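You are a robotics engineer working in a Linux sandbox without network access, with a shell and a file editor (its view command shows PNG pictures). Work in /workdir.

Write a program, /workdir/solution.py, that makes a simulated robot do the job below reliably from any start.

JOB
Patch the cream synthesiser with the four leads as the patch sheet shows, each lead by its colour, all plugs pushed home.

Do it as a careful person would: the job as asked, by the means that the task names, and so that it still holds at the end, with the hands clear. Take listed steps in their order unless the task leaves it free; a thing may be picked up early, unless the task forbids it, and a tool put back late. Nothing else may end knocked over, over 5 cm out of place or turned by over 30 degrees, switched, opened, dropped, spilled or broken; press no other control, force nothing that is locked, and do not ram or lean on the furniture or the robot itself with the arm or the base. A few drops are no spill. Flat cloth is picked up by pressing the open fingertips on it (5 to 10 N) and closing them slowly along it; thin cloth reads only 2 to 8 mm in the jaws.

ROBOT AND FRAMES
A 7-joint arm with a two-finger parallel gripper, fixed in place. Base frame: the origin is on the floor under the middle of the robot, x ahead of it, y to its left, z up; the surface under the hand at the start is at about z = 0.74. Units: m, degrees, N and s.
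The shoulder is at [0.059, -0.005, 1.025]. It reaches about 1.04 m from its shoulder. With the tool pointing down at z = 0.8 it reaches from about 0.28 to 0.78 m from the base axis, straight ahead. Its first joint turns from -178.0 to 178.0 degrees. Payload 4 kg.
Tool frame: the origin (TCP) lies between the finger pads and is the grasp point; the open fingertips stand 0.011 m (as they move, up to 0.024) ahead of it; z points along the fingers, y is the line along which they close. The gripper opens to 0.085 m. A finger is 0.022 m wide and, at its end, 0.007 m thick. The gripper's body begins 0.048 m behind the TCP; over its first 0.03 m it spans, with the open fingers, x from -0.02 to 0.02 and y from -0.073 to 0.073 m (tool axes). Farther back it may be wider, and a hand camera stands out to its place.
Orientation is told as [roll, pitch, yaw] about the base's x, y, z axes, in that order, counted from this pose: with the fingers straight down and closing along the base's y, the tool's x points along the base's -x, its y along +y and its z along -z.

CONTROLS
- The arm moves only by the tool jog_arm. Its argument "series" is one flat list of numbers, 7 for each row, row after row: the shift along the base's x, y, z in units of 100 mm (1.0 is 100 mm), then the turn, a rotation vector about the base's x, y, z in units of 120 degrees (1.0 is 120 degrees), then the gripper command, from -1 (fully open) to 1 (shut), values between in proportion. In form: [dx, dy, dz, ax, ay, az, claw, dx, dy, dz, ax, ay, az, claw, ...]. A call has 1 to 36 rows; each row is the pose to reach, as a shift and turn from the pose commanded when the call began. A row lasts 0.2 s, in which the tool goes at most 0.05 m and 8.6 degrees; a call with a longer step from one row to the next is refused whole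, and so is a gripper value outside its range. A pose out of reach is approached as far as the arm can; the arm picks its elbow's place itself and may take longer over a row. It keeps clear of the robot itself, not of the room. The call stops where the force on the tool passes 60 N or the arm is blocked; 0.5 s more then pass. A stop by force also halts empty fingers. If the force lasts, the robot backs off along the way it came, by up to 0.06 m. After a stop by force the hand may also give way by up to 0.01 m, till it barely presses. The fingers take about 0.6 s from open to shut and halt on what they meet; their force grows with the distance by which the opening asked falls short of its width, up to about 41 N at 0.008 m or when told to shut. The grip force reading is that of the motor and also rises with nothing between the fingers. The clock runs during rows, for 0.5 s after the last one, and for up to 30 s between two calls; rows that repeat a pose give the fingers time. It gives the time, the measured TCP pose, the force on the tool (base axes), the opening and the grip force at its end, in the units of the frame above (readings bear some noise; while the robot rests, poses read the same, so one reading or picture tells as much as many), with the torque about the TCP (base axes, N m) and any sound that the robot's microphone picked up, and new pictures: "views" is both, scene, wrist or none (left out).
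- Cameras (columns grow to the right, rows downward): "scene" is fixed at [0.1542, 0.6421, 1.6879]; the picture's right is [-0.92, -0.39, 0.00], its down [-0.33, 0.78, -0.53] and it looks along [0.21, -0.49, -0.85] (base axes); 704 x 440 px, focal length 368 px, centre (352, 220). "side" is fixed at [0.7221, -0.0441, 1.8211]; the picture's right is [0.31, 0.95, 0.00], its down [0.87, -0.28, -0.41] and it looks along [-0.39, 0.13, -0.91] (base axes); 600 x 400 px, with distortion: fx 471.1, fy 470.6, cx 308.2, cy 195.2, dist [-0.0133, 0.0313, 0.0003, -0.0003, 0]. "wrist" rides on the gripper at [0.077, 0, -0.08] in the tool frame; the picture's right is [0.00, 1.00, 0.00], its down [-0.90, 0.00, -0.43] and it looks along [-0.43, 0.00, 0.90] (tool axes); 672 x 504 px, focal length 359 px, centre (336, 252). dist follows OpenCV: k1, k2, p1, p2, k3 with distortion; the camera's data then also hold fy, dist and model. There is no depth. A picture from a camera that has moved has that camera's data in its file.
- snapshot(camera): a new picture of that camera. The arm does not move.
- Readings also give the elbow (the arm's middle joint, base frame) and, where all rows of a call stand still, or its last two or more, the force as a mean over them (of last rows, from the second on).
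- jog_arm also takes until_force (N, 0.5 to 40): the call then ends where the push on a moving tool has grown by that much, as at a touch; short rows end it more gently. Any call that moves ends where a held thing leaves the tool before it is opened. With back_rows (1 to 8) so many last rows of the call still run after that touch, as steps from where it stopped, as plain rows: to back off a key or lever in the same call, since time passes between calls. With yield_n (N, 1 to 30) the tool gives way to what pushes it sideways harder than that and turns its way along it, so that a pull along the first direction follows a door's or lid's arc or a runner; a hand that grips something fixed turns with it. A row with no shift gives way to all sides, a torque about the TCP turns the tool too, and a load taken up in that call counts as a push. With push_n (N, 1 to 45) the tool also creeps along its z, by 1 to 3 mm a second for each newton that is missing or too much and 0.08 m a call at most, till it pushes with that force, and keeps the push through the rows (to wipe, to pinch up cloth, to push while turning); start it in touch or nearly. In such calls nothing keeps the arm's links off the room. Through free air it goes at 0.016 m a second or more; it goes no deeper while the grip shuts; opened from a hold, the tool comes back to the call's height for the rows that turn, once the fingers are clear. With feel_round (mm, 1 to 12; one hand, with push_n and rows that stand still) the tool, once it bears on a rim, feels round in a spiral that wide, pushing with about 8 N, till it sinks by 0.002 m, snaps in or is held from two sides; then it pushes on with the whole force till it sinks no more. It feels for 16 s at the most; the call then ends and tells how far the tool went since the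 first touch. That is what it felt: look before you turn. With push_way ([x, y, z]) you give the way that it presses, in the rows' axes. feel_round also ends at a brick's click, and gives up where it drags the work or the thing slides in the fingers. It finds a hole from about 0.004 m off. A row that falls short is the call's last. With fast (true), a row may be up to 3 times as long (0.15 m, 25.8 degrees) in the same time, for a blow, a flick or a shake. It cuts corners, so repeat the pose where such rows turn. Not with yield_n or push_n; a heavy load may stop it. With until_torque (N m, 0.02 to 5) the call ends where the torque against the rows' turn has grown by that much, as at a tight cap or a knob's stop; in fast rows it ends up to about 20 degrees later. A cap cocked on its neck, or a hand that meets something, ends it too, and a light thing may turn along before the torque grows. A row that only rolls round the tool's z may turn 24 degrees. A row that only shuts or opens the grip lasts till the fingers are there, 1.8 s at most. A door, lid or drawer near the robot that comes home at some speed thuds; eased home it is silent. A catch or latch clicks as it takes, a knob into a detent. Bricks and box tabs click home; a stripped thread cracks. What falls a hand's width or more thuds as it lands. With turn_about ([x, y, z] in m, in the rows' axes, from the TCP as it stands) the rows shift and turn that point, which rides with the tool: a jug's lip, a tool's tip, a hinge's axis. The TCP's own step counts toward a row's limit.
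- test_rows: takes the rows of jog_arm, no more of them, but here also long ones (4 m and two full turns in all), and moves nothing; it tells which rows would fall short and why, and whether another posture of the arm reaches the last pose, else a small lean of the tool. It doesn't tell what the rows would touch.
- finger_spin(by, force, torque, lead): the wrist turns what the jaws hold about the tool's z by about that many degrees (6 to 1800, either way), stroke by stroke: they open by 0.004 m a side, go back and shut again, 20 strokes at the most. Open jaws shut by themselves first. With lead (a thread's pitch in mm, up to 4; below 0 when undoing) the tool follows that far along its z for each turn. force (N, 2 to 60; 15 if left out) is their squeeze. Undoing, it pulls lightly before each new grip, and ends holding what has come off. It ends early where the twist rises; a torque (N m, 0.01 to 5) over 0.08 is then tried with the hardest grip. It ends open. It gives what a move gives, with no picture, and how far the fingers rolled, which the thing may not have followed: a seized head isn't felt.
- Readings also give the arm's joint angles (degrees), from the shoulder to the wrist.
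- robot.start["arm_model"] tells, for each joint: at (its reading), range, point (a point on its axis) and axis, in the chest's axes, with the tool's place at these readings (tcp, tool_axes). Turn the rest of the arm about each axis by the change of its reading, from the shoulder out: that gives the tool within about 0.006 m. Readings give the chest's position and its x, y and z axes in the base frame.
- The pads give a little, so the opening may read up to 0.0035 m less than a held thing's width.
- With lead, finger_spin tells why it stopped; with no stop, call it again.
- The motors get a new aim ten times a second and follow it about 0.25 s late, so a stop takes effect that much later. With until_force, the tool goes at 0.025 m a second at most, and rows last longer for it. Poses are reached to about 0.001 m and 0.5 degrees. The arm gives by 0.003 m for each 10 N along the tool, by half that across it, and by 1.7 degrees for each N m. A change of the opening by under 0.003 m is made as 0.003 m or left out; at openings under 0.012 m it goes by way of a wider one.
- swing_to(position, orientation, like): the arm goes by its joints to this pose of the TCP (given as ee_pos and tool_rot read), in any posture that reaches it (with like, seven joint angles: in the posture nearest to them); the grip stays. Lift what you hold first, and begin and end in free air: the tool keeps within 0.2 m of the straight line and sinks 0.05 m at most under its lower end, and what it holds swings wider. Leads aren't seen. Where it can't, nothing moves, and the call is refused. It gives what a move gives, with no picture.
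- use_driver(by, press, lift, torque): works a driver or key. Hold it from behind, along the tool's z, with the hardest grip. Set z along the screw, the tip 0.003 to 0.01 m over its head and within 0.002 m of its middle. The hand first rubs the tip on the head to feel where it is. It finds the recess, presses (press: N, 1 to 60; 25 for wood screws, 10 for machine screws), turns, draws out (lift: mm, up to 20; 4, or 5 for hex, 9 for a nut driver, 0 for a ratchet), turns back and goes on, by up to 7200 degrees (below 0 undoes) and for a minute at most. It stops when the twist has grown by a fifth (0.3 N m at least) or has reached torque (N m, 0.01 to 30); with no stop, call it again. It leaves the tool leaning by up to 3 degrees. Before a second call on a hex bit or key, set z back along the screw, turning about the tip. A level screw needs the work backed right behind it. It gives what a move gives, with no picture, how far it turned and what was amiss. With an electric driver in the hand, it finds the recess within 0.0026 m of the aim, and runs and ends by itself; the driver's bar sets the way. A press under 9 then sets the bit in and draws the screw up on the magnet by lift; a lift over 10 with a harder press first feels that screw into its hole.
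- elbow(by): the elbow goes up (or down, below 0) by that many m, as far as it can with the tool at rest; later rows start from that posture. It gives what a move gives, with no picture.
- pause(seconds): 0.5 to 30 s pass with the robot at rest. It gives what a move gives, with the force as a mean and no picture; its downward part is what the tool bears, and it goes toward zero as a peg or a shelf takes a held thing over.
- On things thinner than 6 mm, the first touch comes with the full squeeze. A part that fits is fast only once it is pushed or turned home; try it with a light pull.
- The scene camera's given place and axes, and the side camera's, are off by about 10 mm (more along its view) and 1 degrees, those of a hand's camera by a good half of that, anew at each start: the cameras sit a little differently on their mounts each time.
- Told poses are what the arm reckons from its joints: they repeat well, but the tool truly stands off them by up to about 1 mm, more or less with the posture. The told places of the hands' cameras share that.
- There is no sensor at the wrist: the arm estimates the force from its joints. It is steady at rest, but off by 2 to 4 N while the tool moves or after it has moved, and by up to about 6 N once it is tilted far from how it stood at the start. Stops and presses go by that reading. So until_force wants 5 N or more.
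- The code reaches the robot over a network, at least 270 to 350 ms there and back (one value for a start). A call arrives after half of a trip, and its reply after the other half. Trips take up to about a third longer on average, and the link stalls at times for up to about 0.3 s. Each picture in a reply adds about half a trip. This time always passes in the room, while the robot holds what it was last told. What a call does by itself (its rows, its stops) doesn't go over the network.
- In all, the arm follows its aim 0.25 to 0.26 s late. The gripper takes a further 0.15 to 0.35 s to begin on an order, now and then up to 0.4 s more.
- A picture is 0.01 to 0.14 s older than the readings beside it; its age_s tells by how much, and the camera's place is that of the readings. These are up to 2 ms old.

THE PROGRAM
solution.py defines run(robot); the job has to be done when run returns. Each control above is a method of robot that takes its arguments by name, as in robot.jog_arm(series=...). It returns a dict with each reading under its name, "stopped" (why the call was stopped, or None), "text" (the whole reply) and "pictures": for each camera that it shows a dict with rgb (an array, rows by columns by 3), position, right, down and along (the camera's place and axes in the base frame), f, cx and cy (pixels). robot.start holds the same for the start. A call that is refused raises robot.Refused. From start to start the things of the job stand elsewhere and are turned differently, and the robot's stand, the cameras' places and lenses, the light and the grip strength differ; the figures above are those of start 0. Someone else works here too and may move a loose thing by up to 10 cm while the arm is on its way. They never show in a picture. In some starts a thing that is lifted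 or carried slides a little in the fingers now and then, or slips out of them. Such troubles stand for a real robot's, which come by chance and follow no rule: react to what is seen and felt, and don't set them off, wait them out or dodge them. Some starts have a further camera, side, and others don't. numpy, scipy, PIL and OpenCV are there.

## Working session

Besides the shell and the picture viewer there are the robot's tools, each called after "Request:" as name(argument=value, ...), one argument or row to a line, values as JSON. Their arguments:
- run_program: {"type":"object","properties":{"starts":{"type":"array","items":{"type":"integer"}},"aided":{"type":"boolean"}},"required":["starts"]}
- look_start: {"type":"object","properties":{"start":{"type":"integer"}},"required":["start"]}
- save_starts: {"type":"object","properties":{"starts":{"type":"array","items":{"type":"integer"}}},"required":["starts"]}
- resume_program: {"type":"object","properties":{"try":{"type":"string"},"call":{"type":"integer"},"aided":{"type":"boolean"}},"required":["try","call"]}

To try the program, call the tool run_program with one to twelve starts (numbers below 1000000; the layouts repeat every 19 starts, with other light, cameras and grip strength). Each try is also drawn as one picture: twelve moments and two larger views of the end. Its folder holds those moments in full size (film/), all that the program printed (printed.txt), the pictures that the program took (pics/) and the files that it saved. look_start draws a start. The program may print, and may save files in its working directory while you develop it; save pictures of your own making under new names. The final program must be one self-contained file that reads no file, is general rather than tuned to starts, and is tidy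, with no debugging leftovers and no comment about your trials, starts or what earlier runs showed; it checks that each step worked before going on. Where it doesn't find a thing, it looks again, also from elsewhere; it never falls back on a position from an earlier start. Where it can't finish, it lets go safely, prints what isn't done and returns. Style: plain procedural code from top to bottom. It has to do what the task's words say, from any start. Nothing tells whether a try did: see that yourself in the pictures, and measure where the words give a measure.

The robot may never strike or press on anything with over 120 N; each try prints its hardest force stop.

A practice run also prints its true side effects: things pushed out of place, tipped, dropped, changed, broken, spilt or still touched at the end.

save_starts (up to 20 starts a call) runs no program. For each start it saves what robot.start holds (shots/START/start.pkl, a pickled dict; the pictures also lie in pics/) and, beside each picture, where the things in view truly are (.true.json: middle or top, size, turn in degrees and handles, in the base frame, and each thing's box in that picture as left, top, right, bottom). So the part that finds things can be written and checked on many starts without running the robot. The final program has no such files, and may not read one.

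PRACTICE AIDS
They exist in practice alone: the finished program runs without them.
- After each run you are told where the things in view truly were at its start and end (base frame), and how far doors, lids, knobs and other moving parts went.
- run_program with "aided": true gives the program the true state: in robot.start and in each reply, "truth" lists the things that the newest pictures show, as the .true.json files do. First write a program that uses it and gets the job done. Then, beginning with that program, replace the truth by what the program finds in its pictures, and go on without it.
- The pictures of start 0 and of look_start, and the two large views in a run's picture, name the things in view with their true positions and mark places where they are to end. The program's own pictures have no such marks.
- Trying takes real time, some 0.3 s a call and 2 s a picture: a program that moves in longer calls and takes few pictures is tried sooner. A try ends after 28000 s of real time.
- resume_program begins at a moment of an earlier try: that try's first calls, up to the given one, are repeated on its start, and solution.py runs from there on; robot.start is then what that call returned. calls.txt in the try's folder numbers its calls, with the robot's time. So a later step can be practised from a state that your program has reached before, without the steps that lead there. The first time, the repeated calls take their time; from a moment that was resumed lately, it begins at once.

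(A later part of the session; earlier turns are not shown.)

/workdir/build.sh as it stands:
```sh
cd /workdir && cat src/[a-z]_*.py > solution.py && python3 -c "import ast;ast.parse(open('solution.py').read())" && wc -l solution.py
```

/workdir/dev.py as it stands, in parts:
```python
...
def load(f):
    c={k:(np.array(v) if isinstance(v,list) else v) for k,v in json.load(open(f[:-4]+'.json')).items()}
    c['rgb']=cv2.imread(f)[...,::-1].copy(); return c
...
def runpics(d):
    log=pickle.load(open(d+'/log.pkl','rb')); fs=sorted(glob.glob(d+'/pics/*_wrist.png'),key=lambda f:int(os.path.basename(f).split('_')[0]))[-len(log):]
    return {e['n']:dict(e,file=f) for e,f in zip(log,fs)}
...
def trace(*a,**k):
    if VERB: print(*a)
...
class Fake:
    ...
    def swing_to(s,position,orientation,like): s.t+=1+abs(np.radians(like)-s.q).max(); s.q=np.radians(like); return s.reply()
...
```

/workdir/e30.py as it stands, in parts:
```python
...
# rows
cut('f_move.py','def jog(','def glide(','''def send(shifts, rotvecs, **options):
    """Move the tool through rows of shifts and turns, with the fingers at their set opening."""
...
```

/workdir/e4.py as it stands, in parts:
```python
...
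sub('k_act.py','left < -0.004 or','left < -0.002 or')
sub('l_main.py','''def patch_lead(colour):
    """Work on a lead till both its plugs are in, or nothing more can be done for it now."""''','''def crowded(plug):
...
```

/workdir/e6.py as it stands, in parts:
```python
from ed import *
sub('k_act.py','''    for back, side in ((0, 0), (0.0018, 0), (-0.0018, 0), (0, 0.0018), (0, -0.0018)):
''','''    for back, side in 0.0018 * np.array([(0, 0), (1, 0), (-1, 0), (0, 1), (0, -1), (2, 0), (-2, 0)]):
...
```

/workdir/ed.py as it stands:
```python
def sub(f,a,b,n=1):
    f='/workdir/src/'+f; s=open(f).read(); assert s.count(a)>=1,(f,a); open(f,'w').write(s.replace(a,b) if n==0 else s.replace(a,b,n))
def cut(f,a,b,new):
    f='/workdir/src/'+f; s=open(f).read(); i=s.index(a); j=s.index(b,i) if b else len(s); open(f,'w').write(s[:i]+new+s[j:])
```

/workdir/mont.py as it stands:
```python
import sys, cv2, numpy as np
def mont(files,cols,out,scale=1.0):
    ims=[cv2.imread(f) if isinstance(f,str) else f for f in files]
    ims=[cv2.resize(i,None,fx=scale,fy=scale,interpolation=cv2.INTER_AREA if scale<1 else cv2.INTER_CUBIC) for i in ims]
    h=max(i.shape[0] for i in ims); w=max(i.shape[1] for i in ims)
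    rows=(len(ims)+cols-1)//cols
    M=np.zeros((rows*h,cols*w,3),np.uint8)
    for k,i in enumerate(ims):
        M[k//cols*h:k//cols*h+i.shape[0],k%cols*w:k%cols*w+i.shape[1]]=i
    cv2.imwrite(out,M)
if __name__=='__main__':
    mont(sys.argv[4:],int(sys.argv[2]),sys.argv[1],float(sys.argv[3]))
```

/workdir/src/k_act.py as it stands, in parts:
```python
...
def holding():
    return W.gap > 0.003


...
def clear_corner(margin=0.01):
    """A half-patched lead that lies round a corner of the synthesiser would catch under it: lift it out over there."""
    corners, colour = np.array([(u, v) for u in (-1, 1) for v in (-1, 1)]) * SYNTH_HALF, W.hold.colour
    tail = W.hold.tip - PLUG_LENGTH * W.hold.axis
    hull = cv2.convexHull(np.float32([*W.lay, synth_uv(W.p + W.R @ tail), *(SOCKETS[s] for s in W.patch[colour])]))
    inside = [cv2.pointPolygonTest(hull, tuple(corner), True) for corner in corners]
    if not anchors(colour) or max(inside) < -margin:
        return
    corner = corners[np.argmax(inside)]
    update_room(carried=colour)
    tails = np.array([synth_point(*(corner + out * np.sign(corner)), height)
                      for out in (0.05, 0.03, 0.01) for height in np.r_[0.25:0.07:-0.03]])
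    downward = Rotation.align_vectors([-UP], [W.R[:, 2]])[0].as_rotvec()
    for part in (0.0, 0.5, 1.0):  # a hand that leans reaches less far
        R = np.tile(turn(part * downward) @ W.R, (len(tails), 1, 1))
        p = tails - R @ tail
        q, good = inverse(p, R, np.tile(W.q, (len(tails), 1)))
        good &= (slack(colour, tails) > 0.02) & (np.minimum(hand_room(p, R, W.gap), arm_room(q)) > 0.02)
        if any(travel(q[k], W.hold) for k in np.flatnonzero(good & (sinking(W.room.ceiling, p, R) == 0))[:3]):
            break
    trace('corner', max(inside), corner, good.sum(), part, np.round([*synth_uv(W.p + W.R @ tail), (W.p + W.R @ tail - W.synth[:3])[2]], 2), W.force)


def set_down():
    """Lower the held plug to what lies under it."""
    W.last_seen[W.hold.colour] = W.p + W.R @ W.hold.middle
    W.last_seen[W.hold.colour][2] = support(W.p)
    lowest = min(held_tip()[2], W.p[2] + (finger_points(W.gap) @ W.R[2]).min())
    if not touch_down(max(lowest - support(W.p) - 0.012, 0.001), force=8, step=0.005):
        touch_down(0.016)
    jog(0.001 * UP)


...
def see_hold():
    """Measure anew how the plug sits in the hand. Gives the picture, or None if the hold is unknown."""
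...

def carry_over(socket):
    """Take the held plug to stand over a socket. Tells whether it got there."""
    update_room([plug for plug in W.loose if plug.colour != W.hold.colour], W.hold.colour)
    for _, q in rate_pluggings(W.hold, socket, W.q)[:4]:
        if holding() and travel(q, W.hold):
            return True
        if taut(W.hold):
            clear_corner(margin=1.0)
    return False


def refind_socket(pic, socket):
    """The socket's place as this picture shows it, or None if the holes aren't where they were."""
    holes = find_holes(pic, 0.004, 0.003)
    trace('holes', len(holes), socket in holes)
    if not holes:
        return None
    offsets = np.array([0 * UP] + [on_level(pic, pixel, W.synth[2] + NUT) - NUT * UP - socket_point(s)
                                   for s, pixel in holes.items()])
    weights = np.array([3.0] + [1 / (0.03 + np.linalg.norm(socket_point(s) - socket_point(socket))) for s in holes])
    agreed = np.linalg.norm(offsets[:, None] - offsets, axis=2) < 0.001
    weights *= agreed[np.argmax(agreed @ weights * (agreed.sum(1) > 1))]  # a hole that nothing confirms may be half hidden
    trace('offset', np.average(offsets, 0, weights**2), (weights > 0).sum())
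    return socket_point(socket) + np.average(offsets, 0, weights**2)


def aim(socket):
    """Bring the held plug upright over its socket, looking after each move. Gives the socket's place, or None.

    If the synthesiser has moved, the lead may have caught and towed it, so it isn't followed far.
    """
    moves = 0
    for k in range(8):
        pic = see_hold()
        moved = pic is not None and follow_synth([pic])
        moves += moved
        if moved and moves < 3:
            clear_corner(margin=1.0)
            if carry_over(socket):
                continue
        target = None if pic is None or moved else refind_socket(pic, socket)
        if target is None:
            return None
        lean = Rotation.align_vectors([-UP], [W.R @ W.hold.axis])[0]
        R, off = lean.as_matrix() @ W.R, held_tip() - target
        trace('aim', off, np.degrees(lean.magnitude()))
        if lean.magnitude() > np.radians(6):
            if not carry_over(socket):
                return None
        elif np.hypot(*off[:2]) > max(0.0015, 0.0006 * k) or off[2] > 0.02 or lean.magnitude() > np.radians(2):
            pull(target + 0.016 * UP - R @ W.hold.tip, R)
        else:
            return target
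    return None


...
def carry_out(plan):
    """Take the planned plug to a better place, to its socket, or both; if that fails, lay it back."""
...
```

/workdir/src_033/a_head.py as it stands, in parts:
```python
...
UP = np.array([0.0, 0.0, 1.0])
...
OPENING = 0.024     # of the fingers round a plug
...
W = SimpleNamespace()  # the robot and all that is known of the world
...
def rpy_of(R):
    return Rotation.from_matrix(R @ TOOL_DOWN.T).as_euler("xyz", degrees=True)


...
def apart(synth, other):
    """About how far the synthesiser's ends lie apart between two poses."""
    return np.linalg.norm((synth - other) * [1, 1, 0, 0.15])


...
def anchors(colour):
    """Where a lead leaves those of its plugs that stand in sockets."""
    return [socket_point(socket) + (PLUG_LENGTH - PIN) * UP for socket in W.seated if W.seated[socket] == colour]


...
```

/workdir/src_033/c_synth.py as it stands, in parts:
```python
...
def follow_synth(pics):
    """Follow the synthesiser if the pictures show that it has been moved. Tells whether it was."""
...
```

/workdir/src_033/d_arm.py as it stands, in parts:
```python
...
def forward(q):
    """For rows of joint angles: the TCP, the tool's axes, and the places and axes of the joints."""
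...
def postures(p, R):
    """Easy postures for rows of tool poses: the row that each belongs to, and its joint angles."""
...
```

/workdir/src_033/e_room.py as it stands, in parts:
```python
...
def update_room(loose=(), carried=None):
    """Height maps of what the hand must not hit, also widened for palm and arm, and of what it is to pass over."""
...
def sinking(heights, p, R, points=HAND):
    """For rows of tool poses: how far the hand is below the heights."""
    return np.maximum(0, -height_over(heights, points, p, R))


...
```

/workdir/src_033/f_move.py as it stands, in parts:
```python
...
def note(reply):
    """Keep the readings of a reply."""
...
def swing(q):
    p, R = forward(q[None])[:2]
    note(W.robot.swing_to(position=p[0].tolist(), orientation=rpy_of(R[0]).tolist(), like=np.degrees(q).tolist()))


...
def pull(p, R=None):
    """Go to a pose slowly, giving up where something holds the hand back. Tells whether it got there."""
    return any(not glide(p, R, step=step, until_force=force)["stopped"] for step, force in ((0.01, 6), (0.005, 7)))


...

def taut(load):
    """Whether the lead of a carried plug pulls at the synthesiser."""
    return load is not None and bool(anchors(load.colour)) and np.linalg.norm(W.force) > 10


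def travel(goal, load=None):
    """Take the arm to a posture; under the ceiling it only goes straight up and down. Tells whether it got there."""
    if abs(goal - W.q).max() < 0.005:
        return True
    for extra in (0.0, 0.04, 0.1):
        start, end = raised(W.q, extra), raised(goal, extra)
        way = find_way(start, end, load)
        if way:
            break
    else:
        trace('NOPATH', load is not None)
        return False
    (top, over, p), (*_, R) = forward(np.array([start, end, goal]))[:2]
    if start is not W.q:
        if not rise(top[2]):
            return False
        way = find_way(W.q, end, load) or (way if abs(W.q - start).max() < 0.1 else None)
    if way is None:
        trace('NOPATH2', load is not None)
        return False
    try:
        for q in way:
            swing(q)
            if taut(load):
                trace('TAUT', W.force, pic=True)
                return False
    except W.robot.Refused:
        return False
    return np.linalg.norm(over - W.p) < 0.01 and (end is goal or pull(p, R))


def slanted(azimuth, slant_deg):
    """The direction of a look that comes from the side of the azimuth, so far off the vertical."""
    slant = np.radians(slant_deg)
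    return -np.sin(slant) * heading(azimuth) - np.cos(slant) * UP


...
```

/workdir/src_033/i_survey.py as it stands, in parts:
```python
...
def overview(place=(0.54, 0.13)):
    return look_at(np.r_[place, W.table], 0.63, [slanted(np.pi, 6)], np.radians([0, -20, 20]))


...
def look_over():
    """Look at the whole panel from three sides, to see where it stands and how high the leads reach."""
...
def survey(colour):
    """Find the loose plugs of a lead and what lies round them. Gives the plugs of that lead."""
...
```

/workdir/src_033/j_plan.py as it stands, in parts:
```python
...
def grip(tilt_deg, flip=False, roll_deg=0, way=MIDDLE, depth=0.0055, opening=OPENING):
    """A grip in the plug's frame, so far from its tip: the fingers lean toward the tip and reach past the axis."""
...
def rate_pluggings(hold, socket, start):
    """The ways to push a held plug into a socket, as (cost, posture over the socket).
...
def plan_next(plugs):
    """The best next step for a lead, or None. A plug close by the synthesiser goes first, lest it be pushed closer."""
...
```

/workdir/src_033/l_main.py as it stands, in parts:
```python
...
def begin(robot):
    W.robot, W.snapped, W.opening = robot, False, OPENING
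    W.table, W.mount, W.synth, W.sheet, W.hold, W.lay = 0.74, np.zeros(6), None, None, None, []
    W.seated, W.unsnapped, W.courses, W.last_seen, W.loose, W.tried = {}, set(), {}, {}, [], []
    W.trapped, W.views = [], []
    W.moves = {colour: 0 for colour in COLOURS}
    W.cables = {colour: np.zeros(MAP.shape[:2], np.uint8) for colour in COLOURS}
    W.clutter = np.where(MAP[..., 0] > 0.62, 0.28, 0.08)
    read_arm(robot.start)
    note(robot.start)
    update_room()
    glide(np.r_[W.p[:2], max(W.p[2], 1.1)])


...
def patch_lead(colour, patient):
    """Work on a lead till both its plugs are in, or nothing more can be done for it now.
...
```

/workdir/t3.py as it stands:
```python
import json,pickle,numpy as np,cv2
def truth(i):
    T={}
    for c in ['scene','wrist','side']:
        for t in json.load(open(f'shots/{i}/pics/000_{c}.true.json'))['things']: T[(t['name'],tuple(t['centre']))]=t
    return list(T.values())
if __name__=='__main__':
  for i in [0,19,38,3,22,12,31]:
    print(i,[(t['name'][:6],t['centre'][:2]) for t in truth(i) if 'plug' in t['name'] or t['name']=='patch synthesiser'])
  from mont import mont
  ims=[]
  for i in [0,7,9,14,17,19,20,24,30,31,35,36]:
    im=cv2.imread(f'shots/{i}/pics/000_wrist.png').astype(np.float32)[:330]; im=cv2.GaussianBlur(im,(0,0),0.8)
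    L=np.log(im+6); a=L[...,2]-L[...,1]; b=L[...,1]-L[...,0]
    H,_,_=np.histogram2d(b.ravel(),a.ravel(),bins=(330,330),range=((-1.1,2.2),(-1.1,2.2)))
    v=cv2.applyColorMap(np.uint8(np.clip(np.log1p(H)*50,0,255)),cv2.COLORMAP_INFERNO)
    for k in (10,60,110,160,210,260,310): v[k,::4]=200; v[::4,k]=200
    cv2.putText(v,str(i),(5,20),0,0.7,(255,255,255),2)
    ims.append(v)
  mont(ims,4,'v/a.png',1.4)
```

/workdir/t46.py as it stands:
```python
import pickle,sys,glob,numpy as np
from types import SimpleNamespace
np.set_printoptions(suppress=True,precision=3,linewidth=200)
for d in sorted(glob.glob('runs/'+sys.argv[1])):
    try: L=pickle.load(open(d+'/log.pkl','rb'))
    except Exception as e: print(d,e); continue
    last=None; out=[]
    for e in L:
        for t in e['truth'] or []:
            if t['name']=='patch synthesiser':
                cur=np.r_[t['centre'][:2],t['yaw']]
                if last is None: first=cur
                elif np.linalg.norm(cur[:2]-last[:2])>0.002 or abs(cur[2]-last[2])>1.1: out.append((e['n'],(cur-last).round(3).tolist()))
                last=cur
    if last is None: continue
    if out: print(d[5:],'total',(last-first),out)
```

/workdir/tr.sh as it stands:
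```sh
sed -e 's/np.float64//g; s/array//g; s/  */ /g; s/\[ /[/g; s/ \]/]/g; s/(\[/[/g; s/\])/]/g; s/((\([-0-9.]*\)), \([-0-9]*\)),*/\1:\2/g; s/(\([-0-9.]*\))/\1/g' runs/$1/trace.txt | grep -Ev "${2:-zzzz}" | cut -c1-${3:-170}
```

View /workdir/v/a.png

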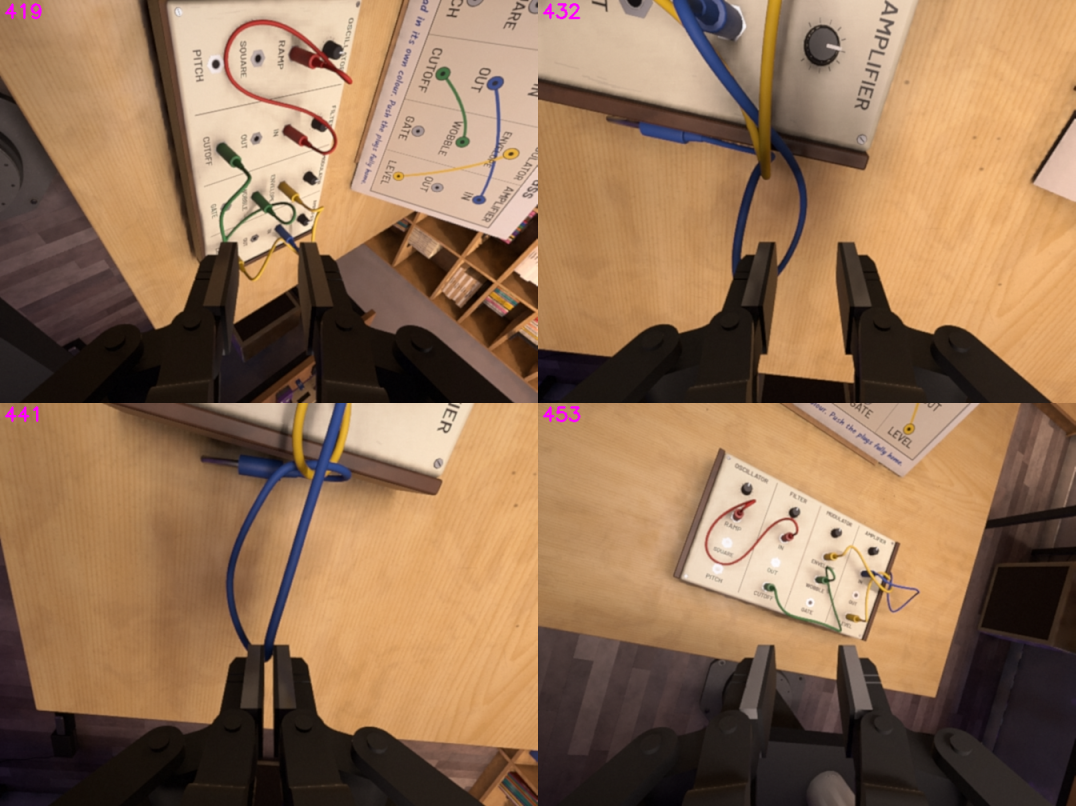

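```bash
cd /workdir; cat src/d_arm.py; cat > t47.py <<'E'
exec(open('dev.py').read())
def wind(hold,q0,q1,anchor):
    p,R=forward(np.linspace(q0,q1,40))[:2]
    d=np.einsum('nij,ni->nj',R,anchor-p)
    return np.degrees(np.unwrap(np.arctan2(-d[:,1],-d[:,0])))
out=[]
for d in sorted(glob.glob('runs/033_*')+glob.glob('runs/029_*')):
    i=int(d.split('start')[1]); 
    import gzip
    f=sorted(glob.glob(d+'/W*.pkl.gz'))[0]; vars(W).update(pickle.load(gzip.open(f)))
    L=pickle.load(open(d+'/log.pkl','rb')); byn={e['n']:e for e in L}
    T=[l.split() for l in open(d+'/trace.txt')]
    T=[t for t in T if len(t)>2 and t[0].isdigit()]
    idx=[k for k,t in enumerate(T) if t[2]=='plan']+[len(T)]
    for a,b in zip(idx,idx[1:]):
        H=[t for t in T[a:b] if t[2]=='hold']
        if len(H)<2: continue
        e0,e1=byn[int(H[0][0])],byn[int(H[1][0])]
        vars(W).update(e0['W']); A=anchors(W.hold.colour)
        if not A: continue
        w=wind(W.hold,e0['q'],e1['q'],A[0])
        ev=[t[2] for t in T[a:b] if t[2] in('TRAPPED','TAUT','MISS','GIVEUP','SNAG')]
        out.append((abs(w[-1]),'%s@%s %s w0 %d w1 %d q %s %s'%(d[5:],H[1][0],W.hold.colour,w[0],w[-1],H[1][3][:4],' '.join(ev[:5]))))
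out.sort(reverse=True)
for o in out[:24]: print(o[1])
print(len(out), np.histogram([o[0] for o in out],[0,45,90,135,180,225,270,400])[0])
print([o[1] for o in out[24:] if 'TRAPPED' in o[1] or 'SNAG' in o[1]])
E
python3 t47.py
```

```text
# ---------------------------------------------------------------- the arm's kinematics

def read_arm(start):
    model, chest = start["arm_model"], np.array(start["chest axes"])
    axes = np.array(model["axis"]) @ chest
    axes /= np.linalg.norm(axes, axis=1, keepdims=True)
    W.arm = SimpleNamespace(
        at=np.radians(model["at"]), limits=np.radians(model["range"]), axes=axes,
        points=np.array(model["point"]) @ chest + start["chest position"],
        cross=np.array([np.cross(np.eye(3), a) for a in axes]),
        tcp=np.array(start["ee_pos"]), R=rotation_of(start["tool_rot"]))


def forward(q):
    """For rows of joint angles: the TCP, the tool's axes, and the places and axes of the joints."""
    arm, n = W.arm, len(q)
    R, shift = np.tile(np.eye(3), (n, 1, 1)), np.zeros((n, 3))
    points, axes = np.zeros((n, 7, 3)), np.zeros((n, 7, 3))
    for j in range(7):
        points[:, j], axes[:, j] = R @ arm.points[j] + shift, R @ arm.axes[j]
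        angle, K = (q[:, j] - arm.at[j])[:, None, None], arm.cross[j]
        R = R @ (np.eye(3) + np.sin(angle) * K + (1 - np.cos(angle)) * (K @ K))
        shift = points[:, j] - R @ arm.points[j]
    return R @ arm.tcp + shift, R @ arm.R, points, axes


def limit_depth(q):
    """How far each joint is within half a radian of its limits, with a sign."""
    return np.maximum(0, q - W.arm.limits[:, 1] + 0.5) - np.maximum(0, W.arm.limits[:, 0] + 0.5 - q)


def strain(q):
    """A cost for postures with a joint near its limit, a twisted upper arm, or a wrist that is straight or bent back."""
    return (6 * (limit_depth(q) ** 2).sum(-1) + 0.5 * q[..., 2] ** 2 + 2 * np.maximum(0, 0.3 - abs(q[..., 5]))
            + ramp(-q[..., 5], 0, 0.3) + ramp(abs(q[..., 4]), 1.7, 2.2))


def inverse(p, R, q, rounds=30, ease=True, turn_weight=0.3):
    """Joint angles near the rows of q that put the tool at (p, R), and which of them get there."""
    low, high = (W.arm.limits + np.radians([5, -5])).T
    for k in range(rounds):
        tcp, axes_now, points, axes = forward(q)
        twist = Rotation.from_matrix(R @ axes_now.transpose(0, 2, 1)).as_rotvec()
        error = np.c_[p - tcp, turn_weight * twist]
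        J = np.concatenate([np.cross(axes, tcp[:, None] - points), turn_weight * axes], 2)
        wish = np.zeros_like(q)
        if ease and k < rounds - 8:
            wish -= 0.9 * limit_depth(q)
            wish[:, 2] -= 0.15 * q[:, 2]
        rest = error - (wish[:, None] @ J)[:, 0]
        step = wish + (J @ np.linalg.solve(J.transpose(0, 2, 1) @ J + 1e-4 * np.eye(6), rest[..., None]))[..., 0]
        q = np.clip(q + step / np.maximum(1, abs(step).max(1, keepdims=True) / 0.5), low, high)
    return q, np.linalg.norm(error, axis=1) < 5e-4


def postures(p, R):
    """Easy postures for rows of tool poses: the row that each belongs to, and its joint angles."""
    wrists = np.radians([(0, 70, -100), (0, 70, 100), (-80, 60, -90), (-80, 60, 90), (80, 60, -90), (80, 60, 90),
                         (0, -50, -100), (0, -50, 100)])
    row = np.repeat(np.arange(len(p)), len(wrists))
    wrist_place = (p - 0.31 * R[:, :, 2] - W.arm.points[1])[row]
    q = np.zeros((len(row), 7))
    q[:, 0], q[:, 1], q[:, 3] = np.arctan2(wrist_place[:, 1], wrist_place[:, 0]), 0.5, 1.4
    q[:, 4:] = np.tile(wrists, (len(p), 1))
    near = np.linalg.norm(wrist_place, axis=1) < 0.74
    row, q = row[near], q[near]
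    if not len(row):
        return row, q
    q, reached = inverse(p[row], R[row], q)
    reached &= (abs(q[:, 2]) < 1.4) & (q[:, 1] > -0.7) & (q[:, 3] > 0.25)
    return row[reached], q[reached]


def effort(q, other):
    """A cost for going from one posture to another."""
    return 0.5 * abs(q - other).max(-1) + 0.1 * abs(q - other).sum(-1)
033_start73@87 blue w0 -54 w1 422 q 0.81 
029_start45@89 blue w0 -46 w1 421 q 0.80 
029_start43@627 green w0 -31 w1 388 q 0.70 
033_start62@405 green w0 -49 w1 385 q 0.79 
033_start65@392 green w0 -33 w1 382 q 0.72 
033_start59@424 green w0 -36 w1 374 q 0.58 
033_start67@489 green w0 131 w1 353 q 0.69 
029_start46@463 green w0 -2 w1 342 q 0.69 
029_start52@338 green w0 -80 w1 325 q 0.79 
033_start66@493 blue w0 -50 w1 323 q 0.85 
033_start58@430 green w0 17 w1 323 q 0.76 
029_start51@444 green w0 -32 w1 311 q 0.82 
029_start44@431 green w0 -33 w1 309 q 0.73 
033_start68@485 green w0 -26 w1 308 q 0.69 
033_start60@430 green w0 -6 w1 306 q 0.65 
033_start74@372 green w0 -13 w1 298 q 0.83 
029_start45@371 green w0 -15 w1 294 q 0.72 
033_start67@436 green w0 -81 w1 291 q 0.58 TAUT TAUT TAUT TAUT GIVEUP
029_start48@722 green w0 -84 w1 290 q 0.75 
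029_start57@495 green w0 -45 w1 287 q 0.75 TRAPPED TRAPPED MISS MISS MISS
033_start66@367 green w0 -82 w1 285 q 0.80 
033_start73@218 red w0 30 w1 -274 q 0.86 
029_start54@198 red w0 30 w1 -271 q 0.80 
029_start43@1041 red w0 33 w1 -266 q 0.82 
101 [ 8 14 24 12  8 12 21]
['033_start59@110 blue w0 -75 w1 237 q 0.83 SNAG', '029_start48@400 red w0 64 w1 -179 q 0.68 TAUT TRAPPED GIVEUP', '029_start53@618 blue w0 -59 w1 165 q 0.74 SNAG', '029_start53@296 red w0 44 w1 -114 q 0.91 TRAPPED', '029_start51@110 blue w0 -68 w1 -102 q 0.81 TRAPPED TRAPPED', '029_start43@539 red w0 49 w1 -82 q 0.46 TRAPPED GIVEUP', '033_start68@205 yellow w0 -72 w1 -77 q 0.90 TRAPPED TRAPPED', '029_start56@367 green w0 -22 w1 -50 q 0.69 TRAPPED TRAPPED', '033_start73@445 green w0 -65 w1 9 q 0.68 TRAPPED']
```

```bash
cd /workdir; cat > t48.py <<'E'
exec(open('dev.py').read())
ims=[]
for d,n in [('033_start73',87),('033_start62',405),('033_start65',392),('033_start59',424),('033_start67',489),('033_start66',493),('033_start58',430),('033_start73',218)]:
    P=runpics('runs/'+d); im=cv2.imread(P[n]['file'])[60:504,110:560].copy(); cv2.putText(im,'%s@%d'%(d[4:],n),(5,22),0,0.8,(255,0,255),2); ims.append(im)
mont(ims,4,'v/a.png',0.75)
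E
python3 t48.py; grep -h swingforce runs/033_*/trace.txt | cut -d' ' -f4-
```

```text
[3.7 3.8 4.  4.2 4.8]
[3.  3.  3.2 3.3 4.3]
[5.3 5.6 5.7 6.  6.9]
[4.2 4.2 4.2 4.3 4.5]
[2.8 2.9 2.9 3.1 3.3]
[ 3.1  3.3  4.   5.7 18.4]
[2.8 2.8 2.9 2.9 3. ]
[ 7.7 10.9 11.8 12.6 13.9]
[3.1 3.1 3.2 3.4 4.5]
[2.8 3.  3.2 3.2 3.4]
[3.6 3.6 3.8 3.8 4. ]
[3.9 3.9 3.9 4.3 4.5]
```

View /workdir/v/a.png

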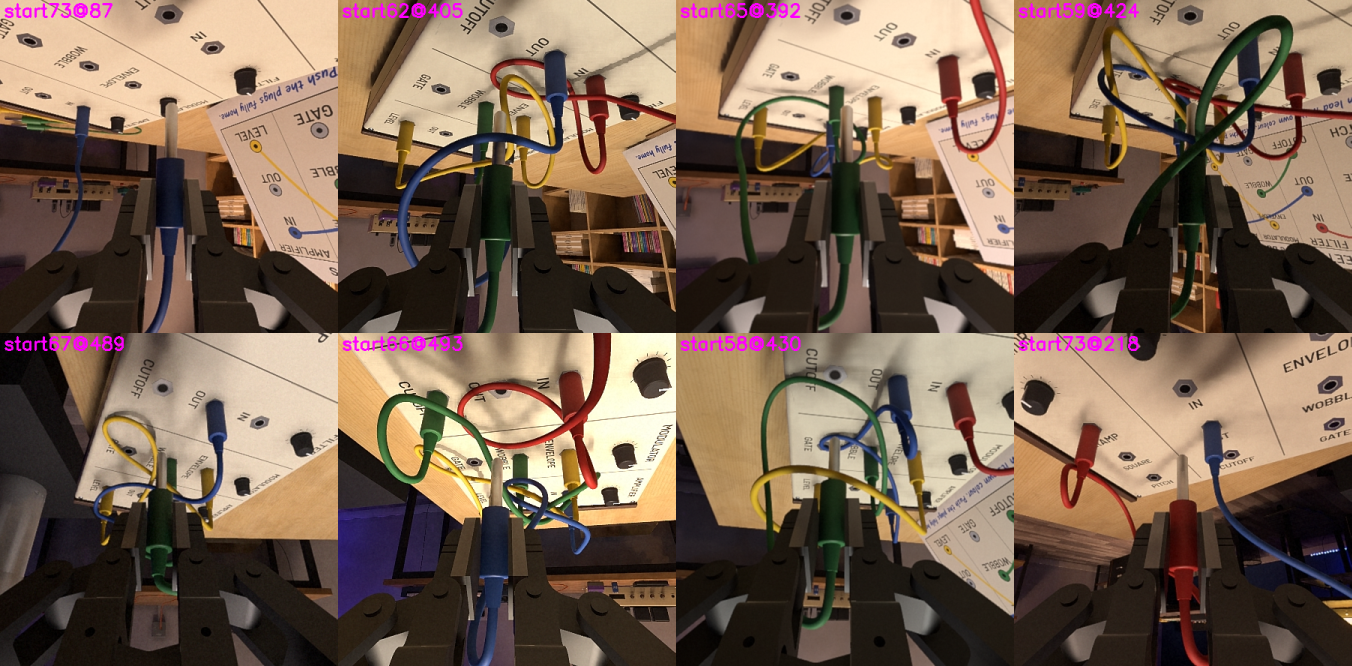

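```bash
cd /workdir; sh tr.sh 033_start66 ' (entered|offset|holes|aim|hold|wires|gripped|slid|leant|pushed|carried) ' 170 | awk '$1>=45 && $1<=200'; sh tr.sh 033_start68 | grep MOVED; cat src/c_synth.py | sed -n '/^def match_print/,$p'
```

```text
53 135 MOVED 0.35272157 True [-0.0007 0.0022 0. 0.0027]
63 153 TEXT None : snap
80 189 survey blue [([0.3401, -0.0942, 0.7481], [-0.99, -0.16, -0.03], 0.82)]
84 201 fishing 50 [0.3747 -0.0869 0.7444] [-0.9913 -0.1126 -0.0679]
84 201 NOPLAN None
89 209 survey yellow [([0.3311, -0.1871, 0.7474], [-1. , 0.07, -0.01], 0.86), ([0.3287, -0.2273, 0.7475], [-1. , 0.07, -0.01], 0.85)]
89 209 plan 1.3317 (55, False, 0, 0.046) 0.024 False (3, 2) [-13. 63. 24. 74. 3. 95. -151.]
93 222 again 0.9101 1.0 0.8443
112 261 TEXT None : snap
124 287 MOVED 0.61122334 True [0.0023 -0.004 0. -0.0048]
131 300 survey yellow [([0.3197, -0.1606, 0.7467], [-0.76, -0.65, -0.], 0.84)]
131 300 plan 2.3134 (15, False, 0, 0.046) 0.024 True (2, 0) [-16. 27. 3. 124. 19. 38. -136.]
135 318 again 0.8542 1.0 0.8257
161 372 MOVED 0.54290843 True [-0.0021 0.002 0. 0.0009]
163 377 corner -0.0177 [0.185 -0.105] 18 0.0 [0.24 -0.16 0.25] [1.2 0.5 0.8]
174 395 TEXT None : snap
190 427 survey red [([0.4151, 0.4263, 0.7471], [-1. , 0.04, -0.01], 0.93), ([0.4167, 0.4663, 0.7471], [-1. , 0.04, -0.01], 0.92)]
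190 427 plan 2.4039 (15, False, 0, 0.046) 0.024 True (0, 0) [43. 57. -7. 57. -5. 76. 132.]
193 444 again 0.7733 1.0 0.826
331 724 MOVED 0.3453958 True [-0.0013 -0.001 0. -0.009]
def match_print(pics):
    """The pose near the known one at which the panel's print fits the pictures best, and how well it does.

    The print repeats from column to column, so the known pose is favoured over those that fit about as well.
    """
    image, options = panel_print(pics, PRINT_RANGE), []
    for yaw in np.radians(np.r_[-24:25:1.5]):
        rotation = cv2.getRotationMatrix2D((np.array(W.print.shape[::-1]) - 1) / 2, np.degrees(yaw), 1)
        score = cv2.matchTemplate(image, cv2.warpAffine(W.print, rotation, W.print.shape[::-1]), cv2.TM_CCORR)
        for margin in (0, len(score) // 2 - 3):
            _, top, _, at = cv2.minMaxLoc(score[margin:len(score) - margin, margin:len(score) - margin])
            place = synth_point(*((np.array(at[::-1]) + margin) * PRINT_STEP - PRINT_RANGE))
            options.append((np.r_[place, W.synth[3] + yaw], top / (W.print**2).sum()))
    return max(options, key=lambda option: option[1] * (1.4 if apart(option[0], W.synth) < 0.007 else 1))


def follow_synth(pics):
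    """Follow the synthesiser if the pictures show that it has been moved. Tells whether it was."""
    before, (pose, fit) = W.synth, match_print(pics)
    if fit < 0.16:
        return False
    W.synth = pose
    holes = [find_holes(pic, 0.005, 0.003) for pic in pics]
    measured = sum(map(len, holes)) >= 5 and np.median(fit_synth(pics, holes, False)) < 0.001
    if not measured:
        W.synth = pose
    if apart(W.synth, before) < (0.002 if measured and fit > 0.3 else 0.007):
        W.synth = before
        return False
    trace('MOVED', fit, measured, W.synth - before)
    return True
```

```bash
cd /workdir; cat src/i_survey.py
```

```text
# ---------------------------------------------------------------- looking round

def map_table(pic):
    """From a picture of the whole table: where it is bare, and where coloured heaps lie on it."""
    rgb = sample(blur(pic["rgb"], 1) * unhidden(pic)[..., None], project(pic, MAP + W.table * UP))
    u, v = synth_uv(MAP)
    round_synth = (abs(u) < 0.24) & (abs(v) < 0.16)
    off_wood, light = np.linalg.norm(chroma(rgb) - W.wood, axis=-1), rgb[..., 0]
    wood = (off_wood < 0.18) & (light > 0.62 * np.median(light[round_synth & (off_wood < 0.1)]))
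    wood = widen(1 - widen(1 - wood.astype(np.uint8), 0.004), 0.004)
    W.bare = 1 - widen(1 - widen(wood, 0.016), 0.016)
    heap = (off_wood > 0.25) & (np.linalg.norm(chroma(rgb), axis=-1) > 0.5) & (W.bare == 0) & ~round_synth
    W.clutter = 0.09 * widen(1 - widen(1 - heap.astype(np.uint8), 0.016), 0.024)


def map_cables(pics):
    """Note where leads lie on the table or the panel, as far as all the pictures show it."""
    points = MAP + (support(MAP) + 0.002)[..., None] * UP
    pixels = [project(pic, points) for pic in pics]
    shown = np.min([sample(unhidden(pic), at) for pic, at in zip(pics, pixels)], 0) > 0.5
    for colour in COLOURS:
        marks = [(sample(colour_map(pic, colour), at) > 0.6).astype(np.uint8) for pic, at in zip(pics, pixels)]
        agreed = np.max(marks, 0) & np.min([widen(mark, 0.002) for mark in marks], 0)
        W.cables[colour][shown] = agreed[shown]


def overview(place=(0.54, 0.13)):
    return look_at(np.r_[place, W.table], 0.63, [slanted(np.pi, 6)], np.radians([0, -20, 20]))


def close_views(place, distance=0.25):
    """Two pictures of a place from different sides."""
    directions = [slanted(azimuth, 20) for azimuth in np.radians(np.r_[0:360:45])] + [-UP]
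    first = look_at(place, distance, directions)
    if first is None:
        return []
    sight = unit(place - np.array(first["position"]))
    second = look_at(place, distance, [d for d in directions + [slanted(a, 35) for a in np.r_[0:6.2:0.785]]
                                       if d @ sight < np.cos(np.radians(26))])
    return [first] if second is None else [first, second]


def map_courses(pics):
    """Note where the leads that stand in the panel run, in the synthesiser's frame, and where their loose ends are."""
    for colour in set(W.seated.values()):
        traces = [trace_cable(pics, colour, anchor, UP, CABLE_LENGTH) for anchor in anchors(colour)]
        points = np.concatenate([course[sure.min(0) > 0.15] for course, sure in traces])
        W.courses[colour] = (*synth_uv(points), points[:, 2] - W.synth[2])
        if len(traces) == 1 and len(pics) == 3 and traces[0][1].min(0)[-10:].mean() > 0.4:
            W.last_seen[colour] = traces[0][0][-1]


def look_over():
    """Look at the whole panel from three sides, to see where it stands and how high the leads reach."""
    update_room()
    target, tops, pics = synth_point(0, 0.01, 0.04), W.synth[3] + np.radians([90, 70, 110, -90, -70, -110]), []
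    bearing = np.arctan2(target[1], target[0])
    for side in (-1, 0, 1) if W.p[1] < W.synth[1] else (1, 0, -1):
        for azimuth, distance in ((85, 0.48), (110, 0.45), (110, 0.38)):
            azimuths = bearing + np.radians((side * azimuth or 180) + np.array([-10, 10]))
            slants = (22, 27) if side else (26, 33)
            pic = look_at(target, distance, [slanted(a, slant) for a in azimuths for slant in slants], tops)
            if pic is not None:
                pics.append(pic)
                break
    if pics:
        follow_synth(pics)
    if len(pics) >= 2:
        map_courses(pics)
    W.views = pics
    update_room()
    trace('wires', len(pics), {c: round(float(v[2].max(initial=0)), 3) for c, v in W.courses.items()})


def likely_places(colour):
    """Places to look for a lead's plugs: where they were last, then what wider looks suggest, then all over."""
    if colour in W.last_seen:
        yield W.last_seen[colour]
    for centre in ((0.54, 0.13), (0.5, -0.1), (0.5, 0.4)):
        pic = overview(centre)
        for pixel in [] if pic is None else thick_spots(pic, colour)[:3]:
            place = on_level(pic, pixel, W.table + BARREL_RADIUS)
            if support(on_level(pic, pixel, W.synth[2])) > W.table:
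                place = on_level(pic, pixel, W.synth[2] + BARREL_RADIUS)
            if W.room.fixed[cell(place)] < W.synth[2] + 0.05 and np.linalg.norm(place[:2]) < 0.9:
                yield place
    for u, v in ((0.27, 0), (0, -0.15), (-0.27, 0), (0, 0.12), (0.45, 0), (-0.45, 0)):
        yield synth_point(u, v, -0.04)


def survey(colour):
    """Find the loose plugs of a lead and what lies round them. Gives the plugs of that lead."""
    for place in likely_places(colour):
        for _ in range(2):
            update_room()
            pics = close_views(place)
            if pics and follow_synth(pics):
                update_room()
            plugs = find_plugs(pics, colour) if pics else []
            if not plugs:
                break
            place = np.mean([p.middle for p in plugs if np.linalg.norm(p.middle - plugs[0].middle) < 0.1], 0)
            if all(sample(unhidden(pic), project(pic, plugs[0].tip - np.c_[[0.02, 0.08]] * plugs[0].axis)[None]).min()
                   for pic in pics):
                break
        if plugs:
            W.last_seen[colour] = place
            W.loose = plugs + [p for other in COLOURS if other != colour and free_sockets(other)
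                               for p in find_plugs(pics, other)]
            map_cables(pics)
            return plugs
    return []


def feel_panel():
    """Touch the panel between its sockets with the shut fingers, which gives its height and the table's."""
    set_fingers(0.0)
    R = np.array([turn(yaw * UP) @ TOOL_DOWN for yaw in np.radians(np.r_[0:360:30])])
    q = postures(np.tile(synth_point(0, -0.02, 0.024 + 0.04), (len(R), 1)), R)[1]
    if len(q) and travel(q[np.argmin(strain(q) + effort(q, W.q))]):
        felt = touch_down(0.025, step=0.005) or touch_down(0.03)
        if felt and abs(W.p[2] - 0.024 - W.synth[2]) < 0.012:
            W.synth[2] = W.p[2] - 0.024
            W.table = W.synth[2] - SYNTH_HEIGHT
        jog(0.1 * UP)
    set_fingers(OPENING)


def locate_synth():
    """Find the synthesiser from high above. Gives the picture, or None."""
    for centre in ((0.54, 0.13), (0.5, -0.05), (0.5, 0.3), (0.62, 0.13)):
        pic = overview(centre)
        fit, pose = (0, None) if pic is None else search_synth(pic)
        if fit > 0.4:
            W.synth = pose
            return pic
    return None


def measure_synth():
    """Look at the holes from all round, to measure the synthesiser's place and the camera's mount."""
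    pics, W.mount = [], np.zeros(6)
    rounds = ([(0, 20, 0.26), (70, 40, 0.2), (140, 15, 0.24), (0, 42, 0.18), (-70, 40, 0.2), (-140, 15, 0.24)],
              [(35, 25, 0.22), (105, 25, 0.28), (-35, 25, 0.22), (-105, 25, 0.28)])
    for views in rounds:
        for azimuth, slant, distance in views:
            side = W.synth[3] + np.radians(90 + azimuth)
            pic = look_at(synth_point(0, -0.02), distance, [slanted(side, slant)], side + np.radians([0, -15, 15]))
            pics += [] if pic is None else [pic]
        if pics and calibrate(pics):
            W.print = panel_print(pics, 0)
            return True
    return False


def inspect():
    """Look at the standing plugs from low down. Forgets those that are gone, and gives those that stand proud."""
    pics = []
    for slants, distance in (((45, 52), 0.33), ((35, 40), 0.3)):
        for u, side in ((0.04, -30), (0, -90), (-0.04, -150), (-0.04, 170), (0.04, 10)) if len(pics) < 3 else ():
            directions = [slanted(W.synth[3] + np.radians(side + k), slant) for k in (-15, 0, 15) for slant in slants]
            pic = look_at(synth_point(u, -0.02, 0.02), distance, directions)
            pics += [] if pic is None else [pic]
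    if not pics:
        return list(W.unsnapped)
    follow_synth(pics)
    trace('inspect', len(pics), [(s, *np.round(standing_height(pics, s), 4)) for s in W.seated])
    proud = []
    for socket, colour in list(W.seated.items()):
        height, fit = standing_height(pics, socket)
        del W.seated[socket]
        if fit < 0.48 and sum(socket in find_holes(pic, 0.002, 0.003) for pic in pics) >= min(2, len(pics)):
            continue
        W.seated[socket] = colour
        if fit > 0.48 and height > 0.0035 or socket in W.unsnapped and (fit < 0.48 or height > 0.0015):
            proud.append(socket)
    return proud


def find_patch():
    """Look at the sheet till it has been read."""
    target = synth_point(0, 0.28, 0.07)
    for aside, distance in ((0, 0.48), (0, 0.45), (0.15, 0.5), (-0.15, 0.5), (0, 0.38)):
        front = W.synth[3] - np.pi / 2
        pic = look_at(target + aside * heading(W.synth[3]), distance, [slanted(front, slant) for slant in (26, 32)],
                      front + np.radians([180, 160, 200]))
        if pic is not None:
            pose = search_sheet(pic)
            patch = read_sheet(pic, pose)
            if patch:
                W.sheet, W.patch = pose, patch
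                return True
            if np.linalg.norm(pose[:3] - target) < 0.25:
                target = pose[:3]
    return False
```

```bash
cd /workdir; cat ed.py; cat mkres.py; cat > e40.py <<'E'
from ed import *
cut('f_move.py','def taut(load):','def travel(goal','''def swing_along(way, load):
    """Swing through postures. A half-patched lead goes in short steps, and one step back if it tugs at the synthesiser.

    Tells whether the arm got through.
    """
    tied = load is not None and bool(anchors(load.colour))
    for start, end in zip([W.q] + way, way):
        length = np.linalg.norm(np.diff(forward(np.array([start, end]))[0], axis=0))
        steps = int(max(length / 0.04, abs(end - start).max() / 0.6)) + 1 if tied else 1
        for q in np.linspace(start, end, steps + 1)[1:]:
            before = W.q
            if not swing(q):
                return False
            if tied and np.linalg.norm(W.force) > 8.5:
                trace('TAUT', W.force, pic=True)
                W.tugged = True
                swing(before)
                return False
    return True


''')
sub('f_move.py','''    p, R = forward(q[None])[:2]
    note(W.robot.swing_to(position=p[0].tolist(), orientation=rpy_of(R[0]).tolist(), like=np.degrees(q).tolist()))
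''','''    """Go to a posture by the joints. Tells whether the arm found a way."""
    p, R = forward(q[None])[:2]
    try:
        note(W.robot.swing_to(position=p[0].tolist(), orientation=rpy_of(R[0]).tolist(), like=np.degrees(q).tolist()))
    except W.robot.Refused:
        return False
    return True
''')
cut('f_move.py','''    try:
        for q in way:''','def slanted','''    return swing_along(way, load) and np.linalg.norm(over - W.p) < 0.01 and (end is goal or pull(p, R))


''')
sub('f_move.py','''    if abs(goal - W.q).max() < 0.005:
        return True
    for extra''','''    W.tugged = False
    if abs(goal - W.q).max() < 0.005:
        return True
    for extra''')
cut('k_act.py','''        if any(travel(q[k], W.hold) for k in np.flatnonzero(good''','def set_down','''        for k in np.flatnonzero(good & (sinking(W.room.ceiling, p, R) == 0))[:3]:
            if travel(q[k], W.hold) or W.tugged:
                trace('corner', max(inside), corner, good.sum(), part, W.tugged, W.force)
                return


''')
cut('k_act.py','def carry_over(socket):','def refind_socket','''def carry_over(socket, patient=True):
    """Take the held plug to stand over a socket. Tells whether it got there.

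    With patience, a lead that tugs is lifted out over the nearest corner and brought in once more from another side.
    """
    update_room([plug for plug in W.loose if plug.colour != W.hold.colour], W.hold.colour)
    for _, q in rate_pluggings(W.hold, socket, W.q)[:4]:
        if not holding() or travel(q, W.hold):
            return holding()
        if W.tugged:
            W.trapped.append((socket, forward(q[None])[1][0, :, 2]))
            if patient:
                clear_corner(margin=1.0)
            return patient and carry_over(socket, patient=False)
    return False


''')
cut('k_act.py','''    moves = 0
    for k in range(8):''','''        lean = Rotation.align_vectors([-UP], [W.R @ W.hold.axis])''','''    moves = 0
    for k in range(8):
        before, pic = W.synth, see_hold()
        if pic is not None and follow_synth([pic]) and apart(W.synth, before) > 0.007:
            moves += 1
            if moves == 2:
                clear_corner(margin=1.0)
            if moves < 3 and carry_over(socket):
                continue
            return None
        target = None if pic is None else refind_socket(pic, socket)
        if target is None:
            return None
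''')
sub('l_main.py','W.robot, W.snapped, W.opening = robot, False, OPENING','W.robot, W.snapped, W.tugged, W.opening = robot, False, False, OPENING')
E
python3 e40.py; grep -n 'taut\|swing(' src/*.py; sh build.sh
```

```text
def sub(f,a,b,n=1):
    f='/workdir/src/'+f; s=open(f).read(); assert s.count(a)>=1,(f,a); open(f,'w').write(s.replace(a,b) if n==0 else s.replace(a,b,n))
def cut(f,a,b,new):
    f='/workdir/src/'+f; s=open(f).read(); i=s.index(a); j=s.index(b,i) if b else len(s); open(f,'w').write(s[:i]+new+s[j:])
# python3 mkres.py code.py TRY:CALL ...  -> solution.py that restores W and runs code.py's go()
import sys,glob,gzip,pickle,base64,re,os
states={}
for a in sys.argv[2:]:
    d,n=a.split(':'); n=int(n); d='runs/'+d
    f=max((f for f in glob.glob(d+'/W*.pkl.gz') if int(re.findall(r'W(\d+)',f)[0])<=n),key=lambda f:int(re.findall(r'W(\d+)',f)[0]))
    S=pickle.load(gzip.open(f)); log=pickle.load(open(d+'/log.pkl','rb'))
    S.update([e for e in log if e['n']<=n][-1]['W'])
    t=[float(l.split()[1]) for l in open(d+'/calls.txt') if l.split()[0]==str(n)][0]
    states[t]=base64.b64encode(gzip.compress(pickle.dumps(S))).decode()
os.system('sh build.sh')
open('solution.py','a').write('\nSTATES=%r\n'%states+open(sys.argv[1]).read()+'''
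def _run(robot):
    import gzip,base64
    S=pickle.loads(gzip.decompress(base64.b64decode(STATES[min(STATES,key=lambda t:abs(t-robot.start['time_s']))])))
    W.tried=[]; W.snapped=False; W.trapped=[]; W.lay=[]
    vars(W).update(S); W.robot=robot; note(robot.start); W.opening=0.0 if W.gap<0.018 else OPENING; update_room()
    go()
''')
src/f_move.py:48:def swing(q):
src/f_move.py:127:            if not swing(q):
src/f_move.py:132:                swing(before)
2081 solution.py
```

```bash
cd /workdir; cat > c1.py <<'E'
def go():
    W.views=[]; W.tugged=False
    plugs=[p for p in W.loose if p.colour=='green']
    plugs=survey('green')
    plan=plan_next(plugs)
    trace('plan', plan.cost, plan.grip.kind, plan.there is not None, plan.socket, np.degrees(plan.q).round())
    carry_out(plan); look_over()
    patch_lead('green', False)
    overview()
E
python3 mkres.py c1.py 033_start67:400
```

```text
2081 solution.py
```

Request:
resume_program(
  try="033_start67",
  call=400,
  aided=true,
)

```text
start 67: the program ran to its end; ended at 1183 s after 94 calls; force stops 0; side effects: none; picture: runs/034_start67/film.png
truly, at the start (base frame, m): red patch lead middle [0.448, 0.562, 0.744]; red patch plug middle [0.318, 0.532, 0.747], turned 100.0 degrees; red patch plug middle [0.315, 0.572, 0.747], turned -91.0 degrees; blue patch lead middle [0.49, -0.004, 0.744]; blue patch plug middle [0.361, -0.036, 0.747], turned 102.0 degrees; blue patch plug middle [0.357, 0.004, 0.747], turned -90.0 degrees; yellow patch lead middle [0.439, -0.088, 0.744]; yellow patch plug middle [0.307, -0.109, 0.747], turned 97.0 degrees; yellow patch plug middle [0.307, -0.069, 0.747], turned -96.0 degrees; green patch lead middle [0.448, -0.203, 0.744]; green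 patch plug middle [0.314, -0.206, 0.747], turned 90.0 degrees; green patch plug middle [0.32, -0.166, 0.747], turned -104.0 degrees; patch synthesiser modulator knob middle [0.487, 0.185, 0.807], turned to 135.0 degrees (shut 0.0, open 270.0); patch synthesiser amplifier knob middle [0.492, 0.1, 0.807], turned to 135.0 degrees (shut 0.0, open 270.0); patch synthesiser filter knob middle [0.483, 0.27, 0.807], turned to 135.0 degrees (shut 0.0, open 270.0); patch synthesiser middle [0.421, 0.224, 0.77], turned -87.0 degrees
truly, at the end (base frame, m): red patch lead middle [0.448, 0.562, 0.744]; red patch plug middle [0.318, 0.532, 0.747], turned 100.0 degrees; red patch plug middle [0.315, 0.572, 0.747], turned -91.0 degrees; blue patch lead middle [0.383, 0.144, 0.834]; blue patch plug middle [0.433, 0.101, 0.805], turned 111.0 degrees; blue patch plug middle [0.372, 0.266, 0.808], turned -177.0 degrees; yellow patch lead middle [0.351, 0.162, 0.82]; yellow patch plug middle [0.346, 0.092, 0.805], turned 124.0 degrees; yellow patch plug middle [0.473, 0.131, 0.805], turned 42.0 degrees; green patch lead middle [0.367, 0.223, 0.819]; green patch plug middle [0.381, 0.181, 0.805], turned 108.0 degrees; green patch plug middle [0.323, 0.248, 0.806], turned 25.0 degrees
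truly, parts that move: patch synthesiser modulator knob turns from 0 (shut) to 270 (open) degrees: 135 at the start, 135 to 135 on the way, 135 at the end; patch synthesiser amplifier knob turns from 0 (shut) to 270 (open) degrees: 135 at the start, 135 to 135 on the way, 135 at the end; patch synthesiser filter knob turns from 0 (shut) to 270 (open) degrees: 135 at the start, 135 to 135 on the way, 135 at the end; patch synthesiser oscillator knob turns from 0 (shut) to 270 (open) degrees: 135 at the start, 135 to 135 on the way, 135 at the end
```

```bash
cd /workdir; sh tr.sh 034_start67 ' (offset|holes|wires|gripped|slid) ' 150; python3 t46.py '034_*'
```

```text
12 1015 plan 2.9335 (30, False, 0, 0.046) True (1, 2) [22. 36. 16. 115. 12. 53. -147.]
17 1034 again 0.9157 1.0 0.8577
25 1058 carried True 0.0141
34 1072 leant 0.0148 [2.5 -1.2 1.9] 0.0014
36 1076 hold 0.731 [0.021 -0.0089 0.0731] 58.7445
48 1099 hold 0.7423 [0.0257 -0.0056 0.0715] 53.8107
48 1099 aim [0.0058 0.0034 0.0548] 6.1566
50 1102 hold 0.7882 [0.0254 -0.0053 0.0713] 53.5829
50 1102 aim [0.0006 0.0002 0.0555] 0.2469
52 1105 hold 0.8127 [0.025 -0.0051 0.0712] 53.4817
52 1105 aim [-0.0003 -0.0005 0.0161] 0.2292
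54 1111 entered [-0.0003 0. -0.0108] [1.7 0.3 2.]
62 1123 pushed False [10.4:12 10.2:17 8.9:21 8.0:26 2.3:21 1.2:24 -0.5:26 -2.9:28] [-0.0008 -0.0021 -0.0339] [0. -4.1 29.7]
67 1130 shifted 0.067 0.0072
74 1141 pushed False [10.0:9 10.0:16 9.9:22 10.0:28 9.7:35 7.8:38 6.9:42] [0.0059 0.0004 -0.0241] [8.2 -2.8 42.3]
76 1143 TRAPPED
80 1148 shifted 0.046 0.0148
82 1151 hold 0.4671 [0.0233 -0.0004 0.0858] 75.7884
92 1176 MOVED 0.54159284 True [-0.0186 0.0029 0. 0.054]
94 1183 swingforce [4. 4.2 4.3 4.4 4.4]
034_start67 total [-0.019  0.002  3.   ] [(82, [-0.019, 0.002, 3.0])]
```

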